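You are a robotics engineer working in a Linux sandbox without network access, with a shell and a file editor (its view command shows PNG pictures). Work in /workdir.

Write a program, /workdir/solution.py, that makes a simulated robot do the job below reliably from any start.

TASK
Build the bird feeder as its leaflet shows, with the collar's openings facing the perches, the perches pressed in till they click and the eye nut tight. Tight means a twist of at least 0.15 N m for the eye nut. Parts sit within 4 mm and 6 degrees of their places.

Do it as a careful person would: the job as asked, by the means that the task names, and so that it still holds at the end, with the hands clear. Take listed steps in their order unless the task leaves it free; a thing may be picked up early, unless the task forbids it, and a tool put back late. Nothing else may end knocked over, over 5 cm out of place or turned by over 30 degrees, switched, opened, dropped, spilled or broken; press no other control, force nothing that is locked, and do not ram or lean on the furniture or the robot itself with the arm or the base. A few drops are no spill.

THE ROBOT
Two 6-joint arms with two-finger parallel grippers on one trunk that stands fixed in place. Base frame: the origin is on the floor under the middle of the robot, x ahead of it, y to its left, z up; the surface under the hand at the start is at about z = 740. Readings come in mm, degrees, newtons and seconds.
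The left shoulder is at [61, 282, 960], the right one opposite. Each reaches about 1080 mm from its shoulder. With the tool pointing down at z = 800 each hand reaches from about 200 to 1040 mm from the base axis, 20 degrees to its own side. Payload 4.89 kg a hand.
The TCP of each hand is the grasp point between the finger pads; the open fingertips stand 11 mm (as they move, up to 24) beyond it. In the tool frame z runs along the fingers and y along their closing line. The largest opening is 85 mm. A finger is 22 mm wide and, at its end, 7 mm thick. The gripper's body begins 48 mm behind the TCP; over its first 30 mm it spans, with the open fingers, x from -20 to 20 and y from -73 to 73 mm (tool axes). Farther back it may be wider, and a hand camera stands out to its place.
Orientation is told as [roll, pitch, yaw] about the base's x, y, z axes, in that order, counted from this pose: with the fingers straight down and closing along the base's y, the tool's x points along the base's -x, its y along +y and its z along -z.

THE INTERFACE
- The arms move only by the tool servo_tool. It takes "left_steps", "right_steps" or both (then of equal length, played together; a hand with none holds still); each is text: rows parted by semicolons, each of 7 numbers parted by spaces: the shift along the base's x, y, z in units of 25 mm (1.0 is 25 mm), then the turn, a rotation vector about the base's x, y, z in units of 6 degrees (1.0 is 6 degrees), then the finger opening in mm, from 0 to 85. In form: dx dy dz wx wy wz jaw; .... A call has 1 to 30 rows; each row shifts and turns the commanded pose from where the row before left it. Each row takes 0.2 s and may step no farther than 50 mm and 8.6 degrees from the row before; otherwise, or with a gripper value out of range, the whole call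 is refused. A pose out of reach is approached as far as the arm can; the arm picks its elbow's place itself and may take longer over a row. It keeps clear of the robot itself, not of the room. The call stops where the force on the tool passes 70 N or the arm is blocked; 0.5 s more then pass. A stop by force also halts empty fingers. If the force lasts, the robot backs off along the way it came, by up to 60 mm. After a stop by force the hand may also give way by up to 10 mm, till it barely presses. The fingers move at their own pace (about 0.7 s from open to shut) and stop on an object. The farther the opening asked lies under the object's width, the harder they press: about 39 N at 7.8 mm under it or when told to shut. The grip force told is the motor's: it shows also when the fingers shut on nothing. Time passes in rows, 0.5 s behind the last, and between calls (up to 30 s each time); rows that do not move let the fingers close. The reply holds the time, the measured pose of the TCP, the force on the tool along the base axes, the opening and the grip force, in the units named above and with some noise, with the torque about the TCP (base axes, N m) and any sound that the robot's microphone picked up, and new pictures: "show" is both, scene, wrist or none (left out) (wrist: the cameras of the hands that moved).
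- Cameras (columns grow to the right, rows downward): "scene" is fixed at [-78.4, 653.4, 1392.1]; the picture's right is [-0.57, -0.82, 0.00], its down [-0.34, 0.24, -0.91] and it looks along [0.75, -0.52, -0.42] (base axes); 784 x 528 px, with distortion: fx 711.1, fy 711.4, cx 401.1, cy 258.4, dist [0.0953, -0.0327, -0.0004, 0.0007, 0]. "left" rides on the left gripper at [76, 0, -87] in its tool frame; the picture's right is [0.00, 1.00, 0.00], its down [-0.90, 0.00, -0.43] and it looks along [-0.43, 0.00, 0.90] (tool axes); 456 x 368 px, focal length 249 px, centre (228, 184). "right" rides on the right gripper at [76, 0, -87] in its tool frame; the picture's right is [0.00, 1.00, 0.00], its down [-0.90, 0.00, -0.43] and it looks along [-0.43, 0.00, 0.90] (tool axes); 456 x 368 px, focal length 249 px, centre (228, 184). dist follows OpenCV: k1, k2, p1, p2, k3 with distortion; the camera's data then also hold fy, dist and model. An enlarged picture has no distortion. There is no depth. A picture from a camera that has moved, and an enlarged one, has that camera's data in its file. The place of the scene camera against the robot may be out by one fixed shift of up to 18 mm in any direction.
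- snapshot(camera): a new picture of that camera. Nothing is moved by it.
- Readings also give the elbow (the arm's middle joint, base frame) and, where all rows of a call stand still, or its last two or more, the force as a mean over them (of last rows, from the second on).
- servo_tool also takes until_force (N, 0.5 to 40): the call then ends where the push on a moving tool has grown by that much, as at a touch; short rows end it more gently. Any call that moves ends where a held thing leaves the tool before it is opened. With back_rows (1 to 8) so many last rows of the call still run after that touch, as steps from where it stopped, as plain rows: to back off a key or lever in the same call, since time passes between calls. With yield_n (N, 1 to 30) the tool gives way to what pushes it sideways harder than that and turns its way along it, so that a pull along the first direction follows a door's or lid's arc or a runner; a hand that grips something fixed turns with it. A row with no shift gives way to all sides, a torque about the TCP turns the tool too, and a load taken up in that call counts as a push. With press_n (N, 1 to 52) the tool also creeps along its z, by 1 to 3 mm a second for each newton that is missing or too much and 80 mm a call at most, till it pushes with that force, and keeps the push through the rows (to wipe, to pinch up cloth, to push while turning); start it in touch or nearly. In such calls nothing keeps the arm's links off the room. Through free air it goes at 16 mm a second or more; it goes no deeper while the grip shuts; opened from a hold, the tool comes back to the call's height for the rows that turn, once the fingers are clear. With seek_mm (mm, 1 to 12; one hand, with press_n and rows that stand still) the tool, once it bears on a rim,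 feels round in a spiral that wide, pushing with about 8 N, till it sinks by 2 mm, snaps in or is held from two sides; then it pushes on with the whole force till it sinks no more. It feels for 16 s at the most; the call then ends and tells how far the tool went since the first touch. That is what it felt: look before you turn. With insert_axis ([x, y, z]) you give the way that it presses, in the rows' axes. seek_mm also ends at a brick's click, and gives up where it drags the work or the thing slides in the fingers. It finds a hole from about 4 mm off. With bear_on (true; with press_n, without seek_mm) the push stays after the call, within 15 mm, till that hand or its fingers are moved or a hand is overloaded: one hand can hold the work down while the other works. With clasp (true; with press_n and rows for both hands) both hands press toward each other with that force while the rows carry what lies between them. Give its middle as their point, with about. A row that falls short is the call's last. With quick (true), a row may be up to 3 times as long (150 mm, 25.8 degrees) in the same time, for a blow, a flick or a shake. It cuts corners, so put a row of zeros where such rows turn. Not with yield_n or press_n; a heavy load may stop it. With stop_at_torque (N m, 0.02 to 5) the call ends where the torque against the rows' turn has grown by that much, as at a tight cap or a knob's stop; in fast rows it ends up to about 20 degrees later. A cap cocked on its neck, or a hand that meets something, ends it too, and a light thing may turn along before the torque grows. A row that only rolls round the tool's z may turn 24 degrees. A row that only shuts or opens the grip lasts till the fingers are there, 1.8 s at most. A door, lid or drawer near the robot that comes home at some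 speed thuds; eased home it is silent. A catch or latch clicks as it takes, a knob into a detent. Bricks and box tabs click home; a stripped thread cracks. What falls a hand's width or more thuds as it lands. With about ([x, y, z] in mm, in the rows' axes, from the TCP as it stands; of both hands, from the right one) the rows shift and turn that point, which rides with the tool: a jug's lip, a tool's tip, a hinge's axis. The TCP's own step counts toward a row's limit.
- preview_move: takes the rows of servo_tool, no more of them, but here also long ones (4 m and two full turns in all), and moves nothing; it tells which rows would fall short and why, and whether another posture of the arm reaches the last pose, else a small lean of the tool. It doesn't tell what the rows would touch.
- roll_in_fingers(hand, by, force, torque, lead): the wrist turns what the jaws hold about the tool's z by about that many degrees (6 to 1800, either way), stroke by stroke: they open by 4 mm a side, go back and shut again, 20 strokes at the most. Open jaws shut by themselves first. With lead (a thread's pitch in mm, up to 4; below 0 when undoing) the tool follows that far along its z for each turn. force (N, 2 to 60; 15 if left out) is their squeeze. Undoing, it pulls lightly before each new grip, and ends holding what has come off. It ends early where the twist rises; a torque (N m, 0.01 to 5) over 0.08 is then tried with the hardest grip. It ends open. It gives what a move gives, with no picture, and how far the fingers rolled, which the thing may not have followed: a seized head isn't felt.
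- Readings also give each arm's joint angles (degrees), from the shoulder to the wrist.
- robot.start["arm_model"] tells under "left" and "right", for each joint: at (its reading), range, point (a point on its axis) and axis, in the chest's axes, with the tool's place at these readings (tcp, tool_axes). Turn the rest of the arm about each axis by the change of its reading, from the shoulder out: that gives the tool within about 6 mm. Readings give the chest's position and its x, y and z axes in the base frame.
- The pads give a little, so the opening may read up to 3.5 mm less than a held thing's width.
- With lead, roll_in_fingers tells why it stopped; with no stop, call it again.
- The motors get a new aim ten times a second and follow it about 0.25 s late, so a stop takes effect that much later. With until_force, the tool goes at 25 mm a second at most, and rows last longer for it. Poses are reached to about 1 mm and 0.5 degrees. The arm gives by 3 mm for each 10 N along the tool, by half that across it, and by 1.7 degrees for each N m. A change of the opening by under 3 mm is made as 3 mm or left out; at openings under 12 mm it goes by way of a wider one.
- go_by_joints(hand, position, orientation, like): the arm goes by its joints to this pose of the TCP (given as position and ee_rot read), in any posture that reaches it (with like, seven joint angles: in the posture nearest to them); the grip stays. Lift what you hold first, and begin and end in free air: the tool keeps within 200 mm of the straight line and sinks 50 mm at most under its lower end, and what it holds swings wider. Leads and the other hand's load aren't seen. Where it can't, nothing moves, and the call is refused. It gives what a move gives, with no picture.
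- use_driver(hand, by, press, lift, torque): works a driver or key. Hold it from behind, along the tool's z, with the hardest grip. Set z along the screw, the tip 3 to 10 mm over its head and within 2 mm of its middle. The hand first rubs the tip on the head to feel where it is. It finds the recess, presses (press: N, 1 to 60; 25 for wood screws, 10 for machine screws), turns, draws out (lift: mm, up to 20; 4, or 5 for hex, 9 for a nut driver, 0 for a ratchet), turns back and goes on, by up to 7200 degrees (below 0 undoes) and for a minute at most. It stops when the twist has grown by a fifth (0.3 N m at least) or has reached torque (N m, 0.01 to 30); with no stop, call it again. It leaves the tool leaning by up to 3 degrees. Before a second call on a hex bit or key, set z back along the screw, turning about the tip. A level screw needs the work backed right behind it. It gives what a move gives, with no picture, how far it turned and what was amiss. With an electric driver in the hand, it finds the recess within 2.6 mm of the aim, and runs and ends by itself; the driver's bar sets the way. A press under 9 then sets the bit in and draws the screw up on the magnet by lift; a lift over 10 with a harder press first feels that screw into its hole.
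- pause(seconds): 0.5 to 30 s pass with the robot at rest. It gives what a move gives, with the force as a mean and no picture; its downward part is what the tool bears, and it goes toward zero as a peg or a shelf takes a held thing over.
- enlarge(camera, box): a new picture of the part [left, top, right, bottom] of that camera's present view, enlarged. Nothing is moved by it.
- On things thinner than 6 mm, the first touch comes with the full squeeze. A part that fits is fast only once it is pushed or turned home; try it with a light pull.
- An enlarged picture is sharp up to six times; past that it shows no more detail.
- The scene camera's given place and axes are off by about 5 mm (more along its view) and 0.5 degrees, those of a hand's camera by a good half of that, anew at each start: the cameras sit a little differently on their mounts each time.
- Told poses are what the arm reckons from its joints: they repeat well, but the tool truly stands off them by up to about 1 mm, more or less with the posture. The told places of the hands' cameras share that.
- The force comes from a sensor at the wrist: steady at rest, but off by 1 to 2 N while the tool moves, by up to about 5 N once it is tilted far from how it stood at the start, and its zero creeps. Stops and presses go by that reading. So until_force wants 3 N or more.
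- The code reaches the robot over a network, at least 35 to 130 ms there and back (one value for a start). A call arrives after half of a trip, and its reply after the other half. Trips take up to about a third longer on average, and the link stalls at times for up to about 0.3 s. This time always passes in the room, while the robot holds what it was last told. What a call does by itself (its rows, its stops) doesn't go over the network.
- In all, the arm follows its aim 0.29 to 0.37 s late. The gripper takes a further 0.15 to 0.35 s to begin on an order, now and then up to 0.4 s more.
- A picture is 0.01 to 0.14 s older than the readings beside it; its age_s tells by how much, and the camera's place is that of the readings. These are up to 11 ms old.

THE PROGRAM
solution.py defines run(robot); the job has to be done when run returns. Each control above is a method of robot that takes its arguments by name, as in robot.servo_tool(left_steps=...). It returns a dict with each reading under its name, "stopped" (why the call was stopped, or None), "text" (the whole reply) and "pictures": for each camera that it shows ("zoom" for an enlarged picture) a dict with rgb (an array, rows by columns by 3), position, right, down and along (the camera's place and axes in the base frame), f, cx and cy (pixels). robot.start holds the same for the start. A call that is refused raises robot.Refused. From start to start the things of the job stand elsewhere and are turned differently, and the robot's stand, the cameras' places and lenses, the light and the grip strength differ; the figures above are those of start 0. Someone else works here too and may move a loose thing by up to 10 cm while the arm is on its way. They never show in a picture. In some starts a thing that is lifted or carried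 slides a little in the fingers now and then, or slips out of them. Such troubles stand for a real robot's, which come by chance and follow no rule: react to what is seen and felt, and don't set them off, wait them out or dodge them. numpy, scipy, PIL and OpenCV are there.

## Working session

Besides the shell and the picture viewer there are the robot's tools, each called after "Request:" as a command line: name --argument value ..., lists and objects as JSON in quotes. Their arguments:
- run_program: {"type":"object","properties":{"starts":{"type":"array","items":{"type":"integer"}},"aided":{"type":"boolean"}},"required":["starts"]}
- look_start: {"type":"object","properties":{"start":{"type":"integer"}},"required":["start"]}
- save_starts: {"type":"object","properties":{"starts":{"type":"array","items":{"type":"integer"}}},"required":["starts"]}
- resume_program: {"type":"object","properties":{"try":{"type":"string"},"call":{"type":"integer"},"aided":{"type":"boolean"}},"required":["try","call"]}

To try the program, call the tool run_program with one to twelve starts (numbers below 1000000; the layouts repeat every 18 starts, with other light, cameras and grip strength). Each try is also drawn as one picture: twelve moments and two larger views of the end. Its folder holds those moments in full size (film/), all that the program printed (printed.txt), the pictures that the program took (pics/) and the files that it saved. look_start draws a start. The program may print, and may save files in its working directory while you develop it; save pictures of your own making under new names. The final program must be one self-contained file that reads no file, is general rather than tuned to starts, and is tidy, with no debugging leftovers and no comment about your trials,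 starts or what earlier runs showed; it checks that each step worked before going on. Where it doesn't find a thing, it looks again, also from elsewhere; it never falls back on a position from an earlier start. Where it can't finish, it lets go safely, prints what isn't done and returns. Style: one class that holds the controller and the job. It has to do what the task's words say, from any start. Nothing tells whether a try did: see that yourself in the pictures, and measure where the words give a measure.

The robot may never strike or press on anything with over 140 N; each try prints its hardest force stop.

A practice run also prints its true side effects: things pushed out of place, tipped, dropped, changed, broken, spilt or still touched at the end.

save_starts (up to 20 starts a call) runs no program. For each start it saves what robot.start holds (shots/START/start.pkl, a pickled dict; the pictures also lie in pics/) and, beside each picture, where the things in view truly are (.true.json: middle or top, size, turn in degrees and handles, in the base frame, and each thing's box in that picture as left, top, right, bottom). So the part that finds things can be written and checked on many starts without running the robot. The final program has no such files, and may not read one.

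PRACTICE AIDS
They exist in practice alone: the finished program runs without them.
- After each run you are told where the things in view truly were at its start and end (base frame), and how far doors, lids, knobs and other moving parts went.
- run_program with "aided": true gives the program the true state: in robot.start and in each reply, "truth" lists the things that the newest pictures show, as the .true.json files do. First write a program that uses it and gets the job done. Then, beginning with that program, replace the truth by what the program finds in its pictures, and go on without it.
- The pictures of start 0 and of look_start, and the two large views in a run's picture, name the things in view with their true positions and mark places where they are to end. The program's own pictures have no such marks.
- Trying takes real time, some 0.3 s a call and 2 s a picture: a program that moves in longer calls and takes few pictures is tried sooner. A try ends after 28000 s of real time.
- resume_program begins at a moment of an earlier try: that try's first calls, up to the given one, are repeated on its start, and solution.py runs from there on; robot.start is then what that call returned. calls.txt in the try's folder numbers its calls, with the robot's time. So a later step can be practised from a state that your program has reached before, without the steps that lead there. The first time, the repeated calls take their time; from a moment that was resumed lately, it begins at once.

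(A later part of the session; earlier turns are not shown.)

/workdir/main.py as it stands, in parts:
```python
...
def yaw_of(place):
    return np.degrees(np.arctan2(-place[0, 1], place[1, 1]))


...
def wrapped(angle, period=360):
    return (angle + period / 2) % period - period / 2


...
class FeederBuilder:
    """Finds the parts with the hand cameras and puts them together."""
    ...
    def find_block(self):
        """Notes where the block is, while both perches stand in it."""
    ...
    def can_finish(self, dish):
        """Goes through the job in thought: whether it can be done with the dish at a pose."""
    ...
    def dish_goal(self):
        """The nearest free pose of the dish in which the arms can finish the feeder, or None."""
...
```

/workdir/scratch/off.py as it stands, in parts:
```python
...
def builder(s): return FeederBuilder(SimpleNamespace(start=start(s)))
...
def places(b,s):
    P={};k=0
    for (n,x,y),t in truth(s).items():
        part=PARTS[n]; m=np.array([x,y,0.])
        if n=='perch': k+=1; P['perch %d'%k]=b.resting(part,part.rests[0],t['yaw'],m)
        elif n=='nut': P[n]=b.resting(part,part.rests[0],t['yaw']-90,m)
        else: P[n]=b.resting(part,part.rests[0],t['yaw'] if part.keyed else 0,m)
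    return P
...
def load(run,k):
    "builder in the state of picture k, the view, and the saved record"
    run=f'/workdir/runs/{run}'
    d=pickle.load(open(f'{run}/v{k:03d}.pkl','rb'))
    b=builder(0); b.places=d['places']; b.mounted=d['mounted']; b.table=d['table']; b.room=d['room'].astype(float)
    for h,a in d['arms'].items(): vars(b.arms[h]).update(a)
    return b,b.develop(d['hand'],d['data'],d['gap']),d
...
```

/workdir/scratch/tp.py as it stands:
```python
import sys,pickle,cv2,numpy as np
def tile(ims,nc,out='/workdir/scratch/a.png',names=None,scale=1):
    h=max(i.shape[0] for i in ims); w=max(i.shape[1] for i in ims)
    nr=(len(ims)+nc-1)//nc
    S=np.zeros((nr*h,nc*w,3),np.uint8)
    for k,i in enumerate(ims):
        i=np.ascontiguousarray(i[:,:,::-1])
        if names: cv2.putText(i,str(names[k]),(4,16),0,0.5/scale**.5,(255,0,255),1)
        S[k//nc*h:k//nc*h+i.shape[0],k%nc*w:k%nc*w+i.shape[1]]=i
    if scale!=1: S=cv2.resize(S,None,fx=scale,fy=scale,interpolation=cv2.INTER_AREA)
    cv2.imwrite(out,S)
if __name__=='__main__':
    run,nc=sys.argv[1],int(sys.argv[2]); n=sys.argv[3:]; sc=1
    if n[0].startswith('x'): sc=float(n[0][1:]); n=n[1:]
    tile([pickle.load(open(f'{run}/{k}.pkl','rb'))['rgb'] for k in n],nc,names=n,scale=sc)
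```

```bash
cd /workdir/scratch; cat t_plan.py off.py ed.py; cat t_drop.py
```

```text
from off import *
import main
def fmt(way):
    return '%s[%.1f p(%d,%d)]'%(way.hand[0],way.cost,angles_of(way.tool)[2],-angles_of(way.tool)[1])
for s in ([int(a) for a in sys.argv[1:]] or range(18)):
    b=builder(s); b.places=places(b,s); b.find_block()
    top=((b.cells[...,0]>615)&(b.cells[...,0]<1080)&(b.cells[...,1]>-560)&(b.cells[...,1]<370)).astype(np.uint8)
    b.room=10*cv2.distanceTransform(top,cv2.DIST_L2,5)
    t=time.time(); out=[]
    if not b.can_finish(b.places['dish']):
        g=b.dish_goal()
        out.append('DISH d%.0f t%.0f ok%d'%(np.linalg.norm((g-b.places['dish'])[:2,3]),wrapped(yaw_of(g)-yaw_of(b.places['dish'])),b.can_finish(g))); b.places['dish']=g
    for n in ORDER:
        o=n+':'
        for k in range(4):
            w=b.next_move(n)
            if not w: o+='FAIL'; break
            if w.final: o+=fmt(w); break
            o+='S'+fmt(w)+'d%.0f>'%np.linalg.norm((w.goal-b.places[n])[:2,3]); b.places[n]=w.goal
        if n=='nut' or not w or w.cost>5 or k: out.append(o)
        if w: b.mounted[n]=inverse(b.places['dish'])@w.goal
        del b.places[n]
    print(s,'%.0fs'%(time.time()-t),*out,flush=True)
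import sys,json,glob,pickle,time
sys.path.insert(0,'/workdir'); sys.path.insert(0,'/workdir/scratch')
from main import *
from tp import tile
np.set_printoptions(precision=2,suppress=True,linewidth=200)
NAMES={'feeder dish':'dish','seed cone':'cone','port collar':'collar','perch':'perch','seed tube':'tube','tube top':'top','rain roof':'roof','eye nut':'nut'}
def start(s): return pickle.load(open(f'/workdir/shots/{s}/start.pkl','rb'))
def builder(s): return FeederBuilder(SimpleNamespace(start=start(s)))
def truth(s):
    T={}
    for f in glob.glob(f'/workdir/shots/{s}/pics/*.true.json'):
        d=json.load(open(f)); L=d if isinstance(d,list) else d.get('things',d)
        for t in L:
            if t['name'] in NAMES: T[(NAMES[t['name']],t['centre'][0],t['centre'][1])]=t
    return T
def places(b,s):
    P={};k=0
    for (n,x,y),t in truth(s).items():
        part=PARTS[n]; m=np.array([x,y,0.])
        if n=='perch': k+=1; P['perch %d'%k]=b.resting(part,part.rests[0],t['yaw'],m)
        elif n=='nut': P[n]=b.resting(part,part.rests[0],t['yaw']-90,m)
        else: P[n]=b.resting(part,part.rests[0],t['yaw'] if part.keyed else 0,m)
    return P
def draw(b,view,rgb,things,s=1,creases=True):
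    im=cv2.resize(rgb,None,fx=s,fy=s,interpolation=cv2.INTER_CUBIC)
    op=cv2.resize(view.open,None,fx=s,fy=s)>.5; im[~op]=im[~op]*.6+np.array([0,0,100])
    for n,T in things.items():
        X=b.contour(view,part_of(n),T,creases)[0]
        for u in b.project(view,X): cv2.circle(im,tuple(np.round(((u+.5)*s-.5)*8).astype(int)),6,(255,0,255),-1,cv2.LINE_AA,3)
    return im
_B={}
def load(run,k):
    "builder in the state of picture k, the view, and the saved record"
    run=f'/workdir/runs/{run}'
    d=pickle.load(open(f'{run}/v{k:03d}.pkl','rb'))
    b=builder(0); b.places=d['places']; b.mounted=d['mounted']; b.table=d['table']; b.room=d['room'].astype(float)
    for h,a in d['arms'].items(): vars(b.arms[h]).update(a)
    return b,b.develop(d['hand'],d['data'],d['gap']),d
def paint(v):
    C={'green':(0,170,0),'red':(255,0,0),'yellow':(255,255,0),'black':(0,0,0),'pale':(200,220,255),'wood':(130,100,70)}
    im=sum(v.colours[k][...,None]*np.array(c) for k,c in C.items())
    return np.clip(im*(0.4+0.6*v.open[...,None]),0,255).astype(np.uint8)
def sub(f,a,b):
    f='/workdir/'+f; s=open(f).read(); assert s.count(a)==1,(f,a,s.count(a)); open(f,'w').write(s.replace(a,b))
def method(f,name,text):
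    "replace a whole method"
    import re
    f='/workdir/'+f; s=open(f).read()
    m=re.search(r'(    @staticmethod\n)?    def %s\(.*?(?=\n    def |\n    @staticmethod|\n    # ----|\n\ndef |\Z)'%name,s,re.S); assert m,name
    open(f,'w').write(s[:m.start()]+(text.strip('\n')+'\n' if text.strip() else '')+s[m.end()+(0 if text.strip() else 1):]+('\n' if m.end()==len(s) else ''))
from off import *
rng=np.random.default_rng(int(sys.argv[1])); res=[]
for trial in range(int(sys.argv[2])):
    b=builder(0)
    top=((b.cells[...,0]>615)&(b.cells[...,0]<1300)&(b.cells[...,1]>-560)&(b.cells[...,1]<370)).astype(np.uint8)
    b.room=10*cv2.distanceTransform(top,cv2.DIST_L2,5)
    dx,dy=[(850,-89),(879,-170),(826,-83),(811,-184),(861,-116)][trial%5]
    b.places={'dish':pose((dx,dy,740),(0,0,rng.uniform(-90,90)))}
    b.mounted={n:pose(({'perch 1':58,'perch 2':-58}.get(n,0),0,part_of(n).seat)) for n in ORDER[:-1]}
    r,a,h=rng.uniform(100,220),rng.uniform(-180,180),rng.uniform(-180,180); rest=PARTS['nut'].rests[trial%4==3]
    b.places['nut']=b.resting(PARTS['nut'],rest,h,np.array([dx+r*cosine(a),dy+r*sine(a),0])); o=''
    if not b.can_finish(b.places['dish']):
        t=time.time(); g=b.dish_goal(); o+='D%.0f(%.0fs) '%(np.linalg.norm((g-b.places['dish'])[:2,3]),time.time()-t); b.places['dish']=g
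    for k in range(4):
        w=b.next_move('nut')
        if not w: o+='FAIL'; break
        o+='%s%.0f '%(w.hand[0],w.cost)
        if w.final: break
        b.places['nut']=w.goal
    print('r%3d a%4d h%4d %s %s'%(r,a,h,'LU'[trial%4==3],o),flush=True)
```

```bash
cd /workdir/runs; ls 021_start44 | grep -v '^v' ; grep -vE '^   (lower|screw)' 021_start44/printed.txt | sed -E 's/  +/ /g' | cut -c1-190 | head -40; echo ....; grep -vE '^   (lower|screw)' 021_start41/printed.txt | sed -E 's/  +/ /g' | cut -c1-190 | tail -60 | head -45
```

```text
calls.txt
film
film.png
pics
printed.txt
solution.py
survey dish(832,-48)U cone(907,114)U collar(879,-202)U perch 1(827,243)U perch 2(769,206)U tube(970,-252)U top(681,-114)U roof(773,-325)U nut(1015,-61)L 617
 v010 calibrate/calibrate fit 0.95 moved [ 1.9 -3.2 -0.9] dish at [832.6 -50.4 828.1] yaw -77.3 tilt 0.1 ERR [ 0.6 0.6 -0.9] dyaw -0.3 truetilt 0
 v010 calibrate/calibrate fit 0.94 moved [-0.1 -0.1 -0. ] dish at [832.7 -50.4 829. ] yaw -77.3 tilt 0.1 ERR [ 0.7 0.6 -0. ] dyaw -0.3 truetilt 0
calib left [-2.6 0.9 1.6] [0.14, -0.11, -0.17] table 740.0
 v015 calibrate/calibrate fit 0.94 moved [ 0.7 -5.2 0.3] dish at [831.8 -50.2 829.3] yaw -77.2 tilt 0.0 ERR [-0.2 0.8 0.3] dyaw -0.2 truetilt 0
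 v015 calibrate/calibrate fit 0.94 moved [-0. 0.1 0. ] dish at [831.8 -50.2 829. ] yaw -77.3 tilt 0.0 ERR [-0.2 0.8 0. ] dyaw -0.3 truetilt 0
calib right [-0.7 -0.4 -3.9] [0.23, -0.38, 0.06] table 740.0
 v017 measure/fit_resting fit 0.93 moved [ 2.4 0.1 -3.1] nut at [995.8 -69.7 746. ] yaw -156.7 tilt 108.5 ERR [ 1.8 1.3 -3. ] dyaw 1.3 truetilt 109
 v018 measure/fit_resting fit 0.80 moved [-1.1 -0.1 -2.1] nut at [994.6 -69.8 747.4] yaw -157.7 tilt 107.2 ERR [ 0.6 1.2 -1.6] dyaw 0.3 truetilt 109
 MEASURED right nut at [994.6 -69.8 747.4] yaw -157.7 tilt 107.2 ERR [ 0.6 1.2 -1.6] dyaw 0.3 truetilt 109
 MEASURED right dish at [832. -50.2 829.4] yaw -77.3 tilt 0.0 ERR [-0. 0.8 0.4] dyaw -0.3 truetilt 0
TAKE dish right cost 0.5 [ 0. -30. 15.] goal [810. -20. 740.] call 44 t 82.2
 v021 take/take fit 0.97 moved [-0. 0.1 -0.3] dish at [831.9 -50.1 829.1] yaw -77.3 tilt 0.0 ERR [-0.1 0.9 0.1] dyaw -0.3 truetilt 0
 MEASURED right dish at [810.5 -19.4 829.2] yaw -77.3 tilt 0.0 ERR [-0.5 -0.4 0.2] dyaw -0.3 truetilt 0
 v025 measure/fit_resting fit 0.99 moved [ 1.1 -0.3 -1.4] cone at [908.5 110.8 752.6] yaw 0.0 tilt 0.0 ERR [ 0.5 -0.2 -1.4] dyaw 39.0 truetilt 0
 MEASURED left cone at [908.5 110.8 752.6] yaw 0.0 tilt 0.0 ERR [ 0.5 -0.2 -1.4] dyaw 39.0 truetilt 0
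TAKE cone left cost 2.6 [ 0. -38. 0.] goal [810.5 -19.4 746.2] call 64 t 115.8
 v026 take/take fit 0.97 moved [0.6 0.1 0. ] cone at [909.1 110.9 752.6] yaw 0.3 tilt 0.1 ERR [ 1.1 -0.1 -1.4] dyaw 39.3 truetilt 0
 v027 GRIP [0.82] gap 17.9 cone at [908.2 110.8 769.1] yaw 0.0 tilt 0.2 ERR [ 0.2 -0.2 -1.9] dyaw 40.0 truetilt 1
 v028 GRIP [0.97] gap 17.9 cone at [810.1 -19. 956.7] yaw 0.0 tilt 0.2 ERR [-0.9 -0. -1.3] dyaw 40.0 truetilt 1
Fitted the cone.
 v031 measure/fit_resting fit 0.93 moved [-0.3 0.5 -0.8] collar at [ 874.9 -207.3 759.2] yaw -0.0 tilt 0.1 ERR [-1.1 -0.3 -0.8] dyaw 17.0 truetilt 0
 v032 measure/fit_resting fit 0.86 moved [-0.1 0.1 -0.6] collar at [ 874.7 -207.2 759.4] yaw -0.0 tilt 0.1 ERR [-1.3 -0.2 -0.6] dyaw 17.0 truetilt 0
 MEASURED right collar at [ 874.7 -207.2 759.4] yaw -16.0 tilt 0.1 ERR [-1.3 -0.2 -0.6] dyaw 1.0 truetilt 0
TAKE collar right cost 3.0 [ 0. -43. 15.] goal [811.4 -19.6 746.1] call 88 t 161.3
 v033 take/take fit 0.86 moved [ 1. 0.4 -0.3] collar at [ 875.9 -206.7 759. ] yaw -15.4 tilt 0.7 ERR [-0.1 0.3 -1. ] dyaw 1.6 truetilt 0
 v034 GRIP [0.89] gap 58.1 collar at [ 875. -207.3 777.8] yaw -16.0 tilt 0.1 ERR [-1. -0.3 -0.2] dyaw 1.0 truetilt 0
 v035 GRIP [0.84] gap 58.1 collar at [812.3 -19.3 962.2] yaw -77.5 tilt 0.3 ERR [-0.7 0.7 -0.8] dyaw 0.5 truetilt 0
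 v040 inspect agree [0.96, 0.96, 0.95, 0.95]
 INSPECT right [-0.1 0.3 5.6] rel yaw -0.5 collar at [810.6 -19. 765.7] yaw -77.8 tilt 0.6 ERR [-0.4 -0. -0.3] dyaw 0.2 truetilt 0
Fitted the collar.
 v042 measure/fit_resting fit 0.98 moved [ 0.5 -0.5 -1.2] perch at [827.3 241.5 762.8] yaw 33.9 tilt 0.0 ERR [ 0.3 -0.5 -1.2] dyaw -0.1 truetilt 0
 v043 measure/fit_resting fit 0.96 moved [-0.1 0. -0.9] perch at [827.3 241.5 763.1] yaw 33.9 tilt 0.0 ERR [ 0.3 -0.5 -0.9] dyaw -0.1 truetilt 0
 MEASURED left perch at [827.3 241.5 763.1] yaw 33.9 tilt 0.0 ERR [ 0.3 -0.5 -0.9] dyaw -0.1 truetilt 0
TAKE perch 1 left cost 3.3 [ -0. -30. -56.1] goal [797.8 37.5 751.1] call 121 t 215.0
 v044 take/take fit 0.90 moved [ 0.5 -0.2 -0.2] perch at [827.7 241.3 762.9] yaw 33.8 tilt 0.2 ERR [ 0.7 -0.7 -1.1] dyaw -0.2 truetilt 0
 v045 GRIP [0.92] gap 14.0 perch at [826.9 241.3 781.4] yaw 33.9 tilt 0.0 ERR [-0.1 -0.7 -0.6] dyaw -0.1 truetilt 0
DROPPED perch 1 from [827.3 241.5 745.1] tool at [822.5, 247.8, 908.3] dish [810.5 -19.1]
Trouble: the perch 1 slipped out of the fingers.
 at call 130 picture 46 ['mount', 'insert', 'travel', 'travel', 'move', 'check_hold']
....
 at call 262 picture 86 ['mount', 'set_right', 'take', 'take']
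 MEASURED right dish at [854. -87.6 829.2] yaw -90.1 tilt 0.0 ERR [-0. 1.4 0.2] dyaw -0.1 truetilt 0
 v090 inspect agree [0.96, 0.95, 0.95, 0.95]
 INSPECT right [-0.3 -0.4 5.9] rel yaw -6.9 collar at [853.3 -87.7 766. ] yaw 83.3 tilt 1.1 ERR [ 0.3 1.3 -0. ] dyaw -0.7 truetilt 0
TAKE collar right cost 2.4 [ 0. -43. 15.] goal [853.6 -87.4 746.1] call 272 t 501.9
 v091 take/take fit 0.69 moved [ 3.8 1.1 -1.7] collar at [857.4 -86.4 764.3] yaw 82.4 tilt 0.3 ERR [ 4.4 2.6 -1.7] dyaw -1.6 truetilt 0
Trouble: the collar is not where it was.
 at call 276 picture 92 ['mount', 'set_right', 'take', 'take']
 MEASURED right dish at [854.1 -87.9 829.3] yaw -89.8 tilt 0.0 ERR [0.1 1.1 0.3] dyaw 0.2 truetilt 0
 v096 inspect agree [0.95, 0.94, 0.94, 0.94]
 INSPECT right [ 0.3 -0.3 6.2] rel yaw -6.4 collar at [853.3 -87.8 766.1] yaw 83.6 tilt 1.2 ERR [0.3 1.2 0.1] dyaw -0.4 truetilt 0
TAKE collar right cost 2.4 [ 0. -43. 15.] goal [853.7 -87.8 746. ] call 286 t 519.8
 v097 take/take fit 0.70 moved [ 3.7 1.5 -2.2] collar at [857.2 -86.2 763.9] yaw 84.5 tilt 0.5 ERR [ 4.2 2.8 -2.1] dyaw 0.5 truetilt 0
Trouble: the collar is not where it was.
 at call 289 picture 98 ['mount', 'set_right', 'take', 'take']
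 MEASURED right dish at [854. -87.7 829.1] yaw -90.0 tilt 0.0 ERR [-0. 1.3 0.1] dyaw 0.0 truetilt 0
 v102 inspect agree [0.96, 0.95, 0.94, 0.94]
 INSPECT right [-0.2 -0.5 5.9] rel yaw -6.9 collar at [853.2 -87.9 766.1] yaw 83.2 tilt 1.0 ERR [0.2 1.1 0.1] dyaw -0.8 truetilt 0
TAKE collar right cost 2.4 [ 0. -43. 15.] goal [853.3 -87.6 746.3] call 299 t 535.7
 v103 take/take fit 0.69 moved [ 4. 1.3 -1.9] collar at [857.4 -86.4 764.2] yaw 85.1 tilt 0.3 ERR [ 4.4 2.6 -1.8] dyaw 1.1 truetilt 0
Trouble: the collar is not where it was.
 at call 303 picture 104 ['mount', 'set_right', 'take', 'take']
 MEASURED right dish at [854.1 -87.7 829.3] yaw -89.7 tilt 0.0 ERR [0.1 1.3 0.3] dyaw 0.3 truetilt 0
 v108 inspect agree [0.95, 0.95, 0.95, 0.94]
 INSPECT right [ 0.1 -0.5 6. ] rel yaw -8.9 collar at [853.2 -87.7 766.2] yaw 81.3 tilt 1.1 ERR [0.2 1.3 0.2] dyaw -2.7 truetilt 0
TAKE collar right cost 2.4 [ 0. -43. 15.] goal [853.5 -87.8 746.2] call 313 t 553.9
 v109 take/take fit 0.70 moved [ 3.8 1.6 -2.2] collar at [857.2 -86. 764. ] yaw 79.9 tilt 0.6 ERR [ 4.2 3. -2. ] dyaw -4.1 truetilt 0
Trouble: the collar is not where it was.
 at call 316 picture 110 ['mount', 'set_right', 'take', 'take']
 MEASURED right dish at [854. -87.6 829.3] yaw -89.9 tilt 0.0 ERR [-0. 1.4 0.3] dyaw 0.1 truetilt 0
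 v114 inspect agree [0.95, 0.95, 0.94, 0.94]
 INSPECT right [ 0.3 -0.5 6.4] rel yaw -5.4 collar at [853.1 -87.8 766.4] yaw 84.6 tilt 1.0 ERR [0.1 1.2 0.4] dyaw 0.6 truetilt 0
TAKE collar right cost 2.4 [ 0. -43. 15.] goal [853.4 -87.7 746.1] call 326 t 569.0
 v115 take/take fit 0.71 moved [ 3.9 1.5 -2.5] collar at [857.3 -86.2 764. ] yaw 83.3 tilt 0.3 ERR [ 4.3 2.8 -2. ] dyaw -0.7 truetilt 0
Trouble: the collar is not where it was.
 at call 330 picture 116 ['mount', 'set_right', 'take', 'take']
 MEASURED right dish at [854. -87.7 829. ] yaw -89.7 tilt 0.0 ERR [0. 1.3 0. ] dyaw 0.3 truetilt 0
 v120 inspect agree [0.95, 0.94, 0.94, 0.93]
 INSPECT right [ 0.1 -0.3 6.1] rel yaw -4.9 collar at [853.3 -87.8 766.2] yaw 85.2 tilt 1.1 ERR [0.3 1.2 0.2] dyaw 1.2 truetilt 0
TAKE collar right cost 2.4 [ 0. -43. 15.] goal [853.7 -87.8 746.1] call 340 t 586.0
 v121 take/take fit 0.70 moved [ 3.7 1.4 -2.2] collar at [857.3 -86.3 764. ] yaw 85.5 tilt 0.3 ERR [ 4.3 2.7 -2. ] dyaw 1.5 truetilt 0
Trouble: the collar is not where it was.
 at call 344 picture 122 ['mount', 'set_right', 'take', 'take']
 MEASURED right dish at [854.2 -87.7 829. ] yaw -90.1 tilt 0.0 ERR [0.2 1.3 0. ] dyaw -0.1 truetilt 0
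 v126 inspect agree [0.95, 0.95, 0.94, 0.94]
```

```bash
cd /workdir/runs; grep -vE '^   (screw)' 021_start41/printed.txt | sed -E 's/  +/ /g' | cut -c1-170 | sed -n '/DROPPED collar/,/at call 262/p'; cd ../scratch; cat show.py; python3 show.py 021_start41 91:collar 91:raw 84:raw 85:raw
```

```text
DROPPED collar from [883.7 96.6 739.4] tool at [877.7, 95.0, 971.1] dish [855.9 -88.9]
Trouble: the collar slipped out of the fingers.
 at call 180 picture 65 ['mount', 'insert', 'travel', 'travel', 'move', 'check_hold']
LANDED collar [([901.0, 50.0, 768.0], 90)]
 MEASURED right dish at [855.1 -89. 829.5] yaw -90.3 tilt 0.0 ERR [0.1 1. 0.5] dyaw -0.3 truetilt 0
 v067 measure/fit_resting fit 0.92 moved [ 3.4 -0.1 -2.7] collar at [902.3 50.2 766.3] yaw 138.2 tilt 89.8 ERR [ 1.3 0.2 -1.7] dyaw 0.2 truetilt 90
 v068 measure/fit_resting fit 0.87 moved [-1. 0.2 -1.4] collar at [901.6 50.7 767.1] yaw 137.1 tilt 91.3 ERR [ 0.6 0.7 -0.9] dyaw -0.9 truetilt 90
 MEASURED right collar at [901.6 50.7 767.1] yaw 137.1 tilt 91.3 ERR [ 0.6 0.7 -0.9] dyaw -0.9 truetilt 90
 v070 measure/fit_resting fit 0.93 moved [ 0.5 -0.4 -1.9] collar at [901.2 49.5 767. ] yaw 138.2 tilt 89.9 ERR [ 0.2 -0.5 -1. ] dyaw 0.2 truetilt 90
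 v071 measure/fit_resting fit 0.91 moved [ 0.3 -0.3 -2.3] collar at [901.4 49.2 766.6] yaw 138.2 tilt 90.1 ERR [ 0.4 -0.8 -1.4] dyaw 0.2 truetilt 90
 MEASURED left collar at [901.4 49.2 766.6] yaw 138.2 tilt 90.1 ERR [ 0.4 -0.8 -1.4] dyaw 0.2 truetilt 90
TAKE collar left cost 4.6 [ 0. -44. -41.8] goal [740. 80. 740.] call 199 t 386.0
 v072 take/take fit 0.97 moved [-1. 0.9 0.8] collar at [900.4 50.1 767.5] yaw 138.3 tilt 90.0 ERR [-0.6 0.1 -0.5] dyaw 0.3 truetilt 90
 v073 GRIP [0.97] gap 56.7 collar at [900.7 48.9 784. ] yaw 138.2 tilt 90.0 ERR [-0.3 -0.1 -2. ] dyaw 0.2 truetilt 90
 lower [740. 72.3] short 0.1 [ 1.6 -0.6 -2.4]
 v075 measure/fit_resting fit 0.91 moved [-0.5 0. -0.7] collar at [740.3 78.4 759.3] yaw 90.1 tilt 0.2 ERR [ 0.3 0.4 -0.7] dyaw 11.1 truetilt 0
 v076 measure/fit_resting fit 0.85 moved [-0.2 0.1 -0.6] collar at [740.1 78.5 759.4] yaw 90.1 tilt 0.2 ERR [ 0.1 0.5 -0.6] dyaw 11.1 truetilt 0
 MEASURED right collar at [740.1 78.5 759.4] yaw 170.1 tilt 0.2 ERR [ 0.1 0.5 -0.6] dyaw 1.1 truetilt 0
TAKE collar right cost 2.8 [ 0. -43. 60.] goal [855.2 -89. 746.5] call 220 t 427.6
 v077 take/take fit 0.76 moved [ 1. 0.8 -0.5] collar at [741.1 79.5 758.9] yaw 169.3 tilt 0.6 ERR [ 1.1 1.5 -1.1] dyaw 0.3 truetilt 0
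 v078 GRIP [0.82] gap 57.7 collar at [740. 78.4 777.2] yaw 170.1 tilt 0.2 ERR [-0. 0.4 -0.8] dyaw 1.1 truetilt 0
 v079 GRIP [0.85] gap 57.7 collar at [854.9 -89.1 963.6] yaw 89.4 tilt 0.6 ERR [-0.1 -0.1 -0.4] dyaw 1.4 truetilt 0
 lower [850.7 -86.9] short 1.7 [-1.5 -2.2 -1.4]
 lower [849.4 -86.4] short 1.5 [-1.7 -2.6 -1.3]
 lower [852. -87.4] short 1.7 [-1.6 -2.5 -0.8]
 lower [850.5 -85.5] short 2.0 [-1.7 -2.6 -1.1]
 lower [849.6 -87.8] short -0.3 [-1.1 -2.7 -0.2]
 v084 inspect agree [0.95, 0.95, 0.93, 0.93]
 INSPECT right [ 0.3 -0.4 6.2] rel yaw -4.9 collar at [853. -88. 766.] yaw 85.1 tilt 1.0 ERR [0. 1. 0.] dyaw 1.1 truetilt 0
TAKE collar right cost 2.4 [ 0. -43. 15.] goal [853.4 -87.9 745.9] call 258 t 484.9
 v085 take/take fit 0.68 moved [ 4.1 1.6 -2.2] collar at [857.5 -86.3 763.9] yaw 86.1 tilt 0.4 ERR [ 4.5 2.7 -2.1] dyaw 2.1 truetilt 0
Trouble: the collar is not where it was.
 at call 262 picture 86 ['mount', 'set_right', 'take', 'take']
from off import *
# show.py RUN k:name ...   draws the truth-free state of the program on its pictures
run=sys.argv[1]; ims=[]; N=[]
for a in sys.argv[2:]:
    k,_,n=a.partition(':'); b,v,d=load(run,int(k)); th=b.things(); arm=b.arms[v.hand]
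    if arm.load: th[arm.load.name]=v.tool@arm.load.grip
    ims.append(draw(b,v,d['data']['rgb'],{m:T for m,T in th.items() if n and m.startswith(n)},1) if n!='raw' else d['data']['rgb']); N.append(a+' '+d['stack'][-2 if len(d['stack'])>1 else -1])
tile(ims,min(4,len(ims)),names=N,scale=.9 if len(ims)>3 else 1)
```

View /workdir/scratch/a.png

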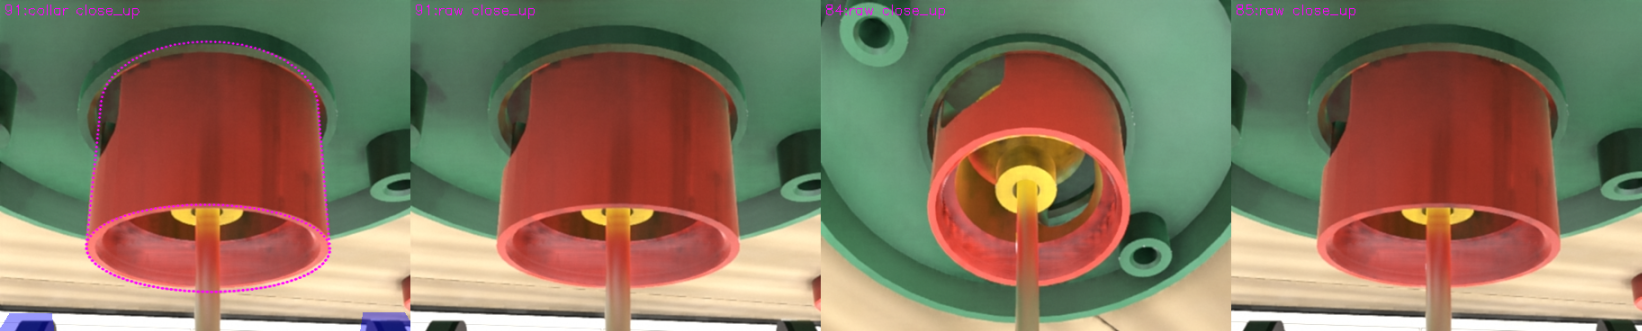

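```bash
cd /workdir/runs; grep -E '^   (lower)|TAKE|Fitted' 021_start44/printed.txt | sed -E 's/  +/ /g' | cut -c1-90 | head -12;  grep -E 'cone' 021_start44/printed.txt | tail -3 | cut -c1-200; cd ../scratch; python3 - <<'E'
from off import *
import glob
for f in sorted(glob.glob('/workdir/runs/021_start44/v*.pkl')):
    d=pickle.load(open(f,'rb'))
    for t in d['truth']:
        if t['name']=='seed cone': print(f[-8:-4],t['centre'],t['tilt'],d['stack'][-3:],end=' | ') if int(f[-7:-4])>27 and int(f[-7:-4])%4==0 else 0
E
```

```text
TAKE dish right cost 0.5 [ 0. -30. 15.] goal [810. -20. 740.] call 44 t 82.2
 lower [804.9 -21.4] short 0.8 [ 0.4 -1. -1.8]
TAKE cone left cost 2.6 [ 0. -38. 0.] goal [810.5 -19.4 746.2] call 64 t 115.8
 lower [801.5 -19.5] short -1.6 [-2.1 -0.1 2.9]
Fitted the cone.
TAKE collar right cost 3.0 [ 0. -43. 15.] goal [811.4 -19.6 746.1] call 88 t 161.3
 lower [806.7 -15.1] short -0.2 [-0.2 0.5 0.7]
Fitted the collar.
TAKE perch 1 left cost 3.3 [ -0. -30. -56.1] goal [797.8 37.5 751.1] call 121 t 215.0
TAKE perch 1 left cost 3.3 [ 0. -30. -56.2] goal [797.7 37.5 751. ] call 143 t 254.9
 lower [790.1 35.6] short -0.6 [-1.1 -0.2 0.9]
 lower [791.7 36.1] short 1.2 [ 0.2 -0.1 -0.2]
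   v027 GRIP [0.82] gap 17.9 cone at [908.2 110.8 769.1] yaw 0.0 tilt 0.2 ERR [ 0.2 -0.2 -1.9] dyaw 40.0 truetilt 1
   v028 GRIP [0.97] gap 17.9 cone at [810.1 -19.  956.7] yaw 0.0 tilt 0.2 ERR [-0.9 -0.  -1.3] dyaw 40.0 truetilt 1
Fitted the cone.
v028 [811.0, -19.0, 958.0] 1 ['follow_load', 'follow_load', 'picture'] | v032 [812.0, -20.0, 760.0] 0 ['measure', 'close_up', 'picture'] | v036 [812.0, -20.0, 760.0] 0 ['follow_dish', 'close_up', 'picture'] | v040 [812.0, -20.0, 760.0] 0 ['inspect', 'close_up', 'picture'] | v044 [812.0, -20.0, 760.0] 0 ['take', 'close_up', 'picture'] | v048 [812.0, -20.0, 760.0] 0 ['measure', 'close_up', 'picture'] | v052 [812.0, -20.0, 760.0] 0 ['follow_load', 'follow_load', 'picture'] | v056 [812.0, -20.0, 760.0] 0 ['follow_dish', 'close_up', 'picture'] | v060 [812.0, -19.0, 760.0] 0 ['measure', 'close_up', 'picture'] | v064 [812.0, -19.0, 760.0] 0 ['find', 'spot', 'picture'] | v068 [812.0, -19.0, 760.0] 0 ['find', 'spot', 'picture'] | v072 [812.0, -19.0, 760.0] 0 ['take', 'close_up', 'picture'] | v076 [810.0, -20.0, 776.0] 0 ['measure', 'close_up', 'picture'] | v080 [810.0, -20.0, 776.0] 0 ['follow_dish', 'close_up', 'picture'] | v084 [810.0, -20.0, 776.0] 0 ['inspect', 'close_up', 'picture'] | v088 [810.0, -20.0, 776.0] 0 ['follow_load', 'follow_load', 'picture'] | v092 [810.0, -20.0, 776.0] 0 ['measure', 'close_up', 'picture'] | v096 [810.0, -20.0, 776.0] 0 ['measure', 'close_up', 'picture'] | v100 [810.0, -20.0, 776.0] 0 ['find', 'spot', 'picture'] | v104 [810.0, -20.0, 776.0] 0 ['follow_load', 'follow_load', 'picture'] | v108 [810.0, -20.0, 776.0] 0 ['take', 'close_up', 'picture'] | v112 [810.0, -20.0, 776.0] 0 ['find', 'spot', 'picture'] | v116 [810.0, -20.0, 776.0] 0 ['follow_dish', 'close_up', 'picture'] | v120 [810.0, -20.0, 776.0]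 0 ['follow_load', 'follow_load', 'picture'] | v124 [810.0, -20.0, 776.0] 0 ['measure', 'close_up', 'picture'] | v128 [810.0, -20.0, 776.0] 0 ['find', 'spot', 'picture'] | v132 [810.0, -20.0, 776.0] 0 ['follow_load', 'follow_load', 'picture'] | v136 [810.0, -20.0, 776.0] 0 ['inspect', 'close_up', 'picture'] | 
```

```bash
cd /workdir/runs; sed -E 's/  +/ /g' 021_start44/printed.txt | cut -c1-170 | sed -n '/v070/,/v084/p'; cd ../scratch; python3 show.py 021_start44 72:raw 73:raw 74:raw 75:raw 76:raw 80:raw 81:raw 83:raw
```

```text
 v070 measure/fit_resting fit 0.97 moved [-0.2 -0. -0.2] perch at [698.8 164.7 746.5] yaw 16.6 tilt 90.8 ERR [ 0.8 -0.3 -0.5] dyaw -0.4 truetilt 90
 MEASURED left perch at [698.8 164.7 746.5] yaw 16.6 tilt 90.8 ERR [ 0.8 -0.3 -0.5] dyaw -0.4 truetilt 90
 MEASURED right dish at [810.7 -19. 828.8] yaw -77.7 tilt 0.0 ERR [-0.3 0. -0.2] dyaw -0.7 truetilt 0
TAKE dish right cost 1.1 [ 0. -30. 45.] goal [810. -20. 740.] call 229 t 409.9
 v072 take/take fit 0.97 moved [0. 0.1 0.1] dish at [810.7 -19. 828.9] yaw -77.7 tilt 0.0 ERR [-0.3 0. -0.1] dyaw -0.7 truetilt 0
 lower [803.7 -18.9] short -0.1 [-0.2 0. -2.4]
 MEASURED right dish at [808.9 -19.3 829. ] yaw -132.5 tilt 0.0 ERR [-1.1 0.7 0. ] dyaw -0.5 truetilt 0
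 v075 measure/fit_resting fit 0.98 moved [0.4 0.2 0.7] perch at [699.1 164.8 746.2] yaw 16.4 tilt 94.4 ERR [ 1.1 -0.2 -0.8] dyaw -0.6 truetilt 90
 v076 measure/fit_resting fit 0.97 moved [-0.3 -0.1 -0. ] perch at [698.8 164.8 746.5] yaw 16.6 tilt 91.2 ERR [ 0.8 -0.2 -0.5] dyaw -0.4 truetilt 90
 MEASURED left perch at [698.8 164.8 746.5] yaw 16.6 tilt 91.2 ERR [ 0.8 -0.2 -0.5] dyaw -0.4 truetilt 90
TAKE perch 2 left cost 3.6 [-0. 50. 16.7] goal [769.8 -62.1 751. ] call 250 t 446.7
 v077 take/take fit 0.98 moved [-0.2 0.1 -0.7] perch at [698.6 164.8 745.9] yaw 16.6 tilt 91.1 ERR [ 0.6 -0.2 -1.1] dyaw -0.4 truetilt 90
 v078 GRIP [0.98] gap 60.1 perch at [699.1 164.1 764.1] yaw 16.6 tilt 91.2 ERR [1.1 0.1 0.1] dyaw -1.4 truetilt 90
 v079 GRIP [0.85] gap 60.1 perch at [770.2 -62.5 812.2] yaw 47.2 tilt 0.1 ERR [0.2 0.5 1.2] dyaw 1.2 truetilt 1
 lower [758.9 -74. ] short 1.5 [-1.8 0. 0.1]
 v084 inspect agree [0.97, 0.97, 0.95, 0.94]
```

View /workdir/scratch/a.png

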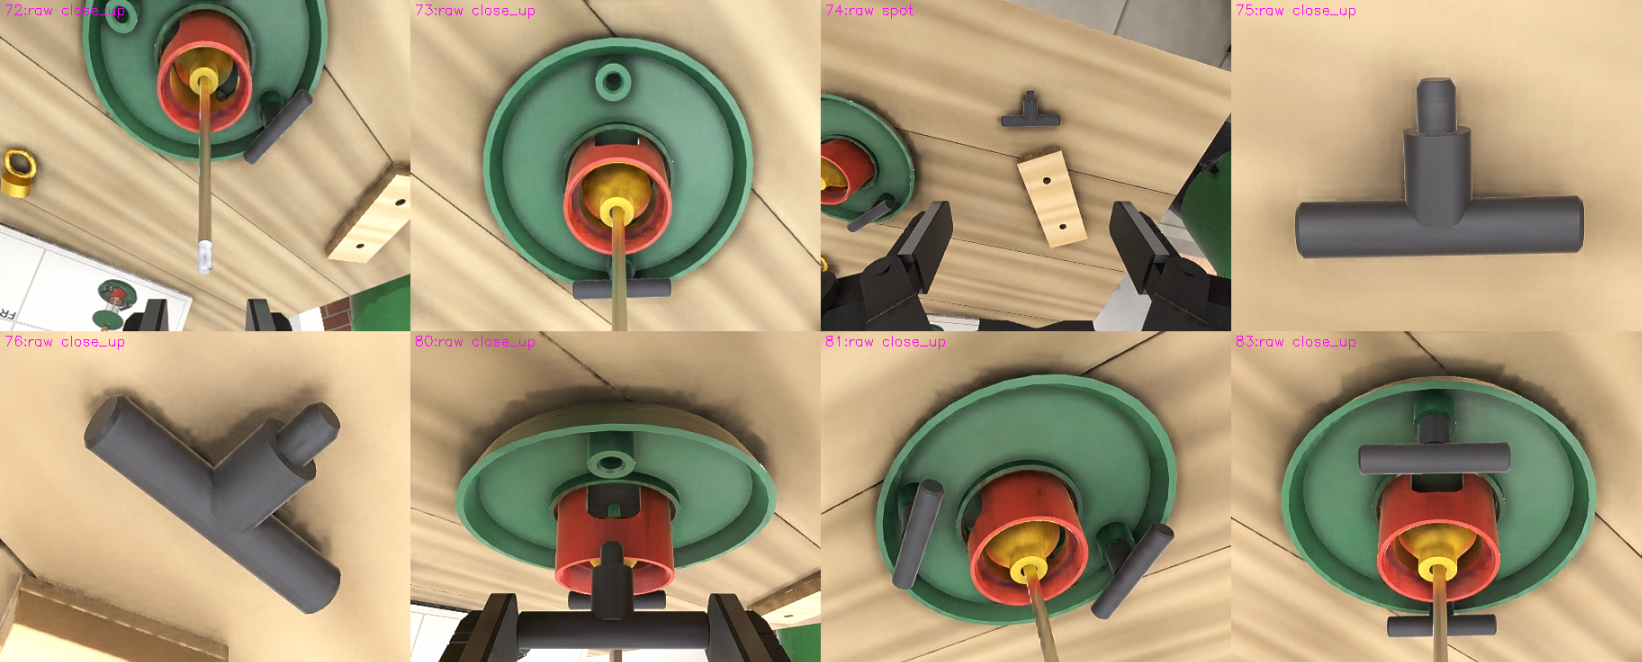

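```bash
cd /workdir/scratch
cat > t_eff.py <<'E'
from off import *
import main
N={'s':0,'c':0}
os_=FeederBuilder.strain; oc=FeederBuilder.can_finish
def strain(self,*a): N['s']+=1; return os_(self,*a)
def can(self,*a): N['c']+=1; return oc(self,*a)
FeederBuilder.strain=strain; FeederBuilder.can_finish=can
for s in ([int(a) for a in sys.argv[1:]] or range(18)):
    b=builder(s); b.places=places(b,s); b.find_block()
    top=((b.cells[...,0]>615)&(b.cells[...,0]<1080)&(b.cells[...,1]>-560)&(b.cells[...,1]<370)).astype(np.uint8)
    b.room=10*cv2.distanceTransform(top,cv2.DIST_L2,5)
    t=time.time(); N.update(s=0,c=0); ok=b.can_finish(b.places['dish']); o='first %d %.1fs'%(N['s'],time.time()-t)
    if not ok:
        g=b.dish_goal(); o+=' goal d%.0f t%.0f'%(np.linalg.norm((g-b.places['dish'])[:2,3]),wrapped(yaw_of(g)-yaw_of(b.places['dish'])))
    print(s,o,N,'%.0fs'%(time.time()-t),flush=True)
E
python3 t_eff.py
```

```text
0 first 0 0.0s goal d24 t0 {'s': 3874, 'c': 2} 7s
1 first 1268 2.2s {'s': 1268, 'c': 1} 2s
2 first 0 0.0s goal d13 t0 {'s': 1362, 'c': 2} 2s
3 first 0 0.0s goal d58 t0 {'s': 2568, 'c': 4} 4s
4 first 0 0.0s goal d23 t0 {'s': 1416, 'c': 2} 3s
5 first 1227 1.9s {'s': 1227, 'c': 1} 2s
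6 first 0 0.0s goal d31 t0 {'s': 1376, 'c': 2} 3s
7 first 0 0.0s goal d37 t0 {'s': 1893, 'c': 3} 3s
8 first 2103 2.9s goal d38 t0 {'s': 10185, 'c': 5} 14s
9 first 0 0.0s goal d64 t0 {'s': 1435, 'c': 2} 3s
10 first 1301 2.1s {'s': 1301, 'c': 1} 2s
11 first 0 0.0s goal d23 t25 {'s': 3140, 'c': 5} 5s
12 first 1275 2.2s {'s': 1275, 'c': 1} 2s
13 first 0 0.0s goal d34 t-25 {'s': 3048, 'c': 5} 4s
14 first 0 0.0s goal d65 t0 {'s': 1334, 'c': 2} 2s
15 first 1209 1.9s {'s': 1209, 'c': 1} 2s
16 first 0 0.0s goal d15 t25 {'s': 2497, 'c': 4} 4s
17 first 1139 1.6s {'s': 1139, 'c': 1} 2s
```

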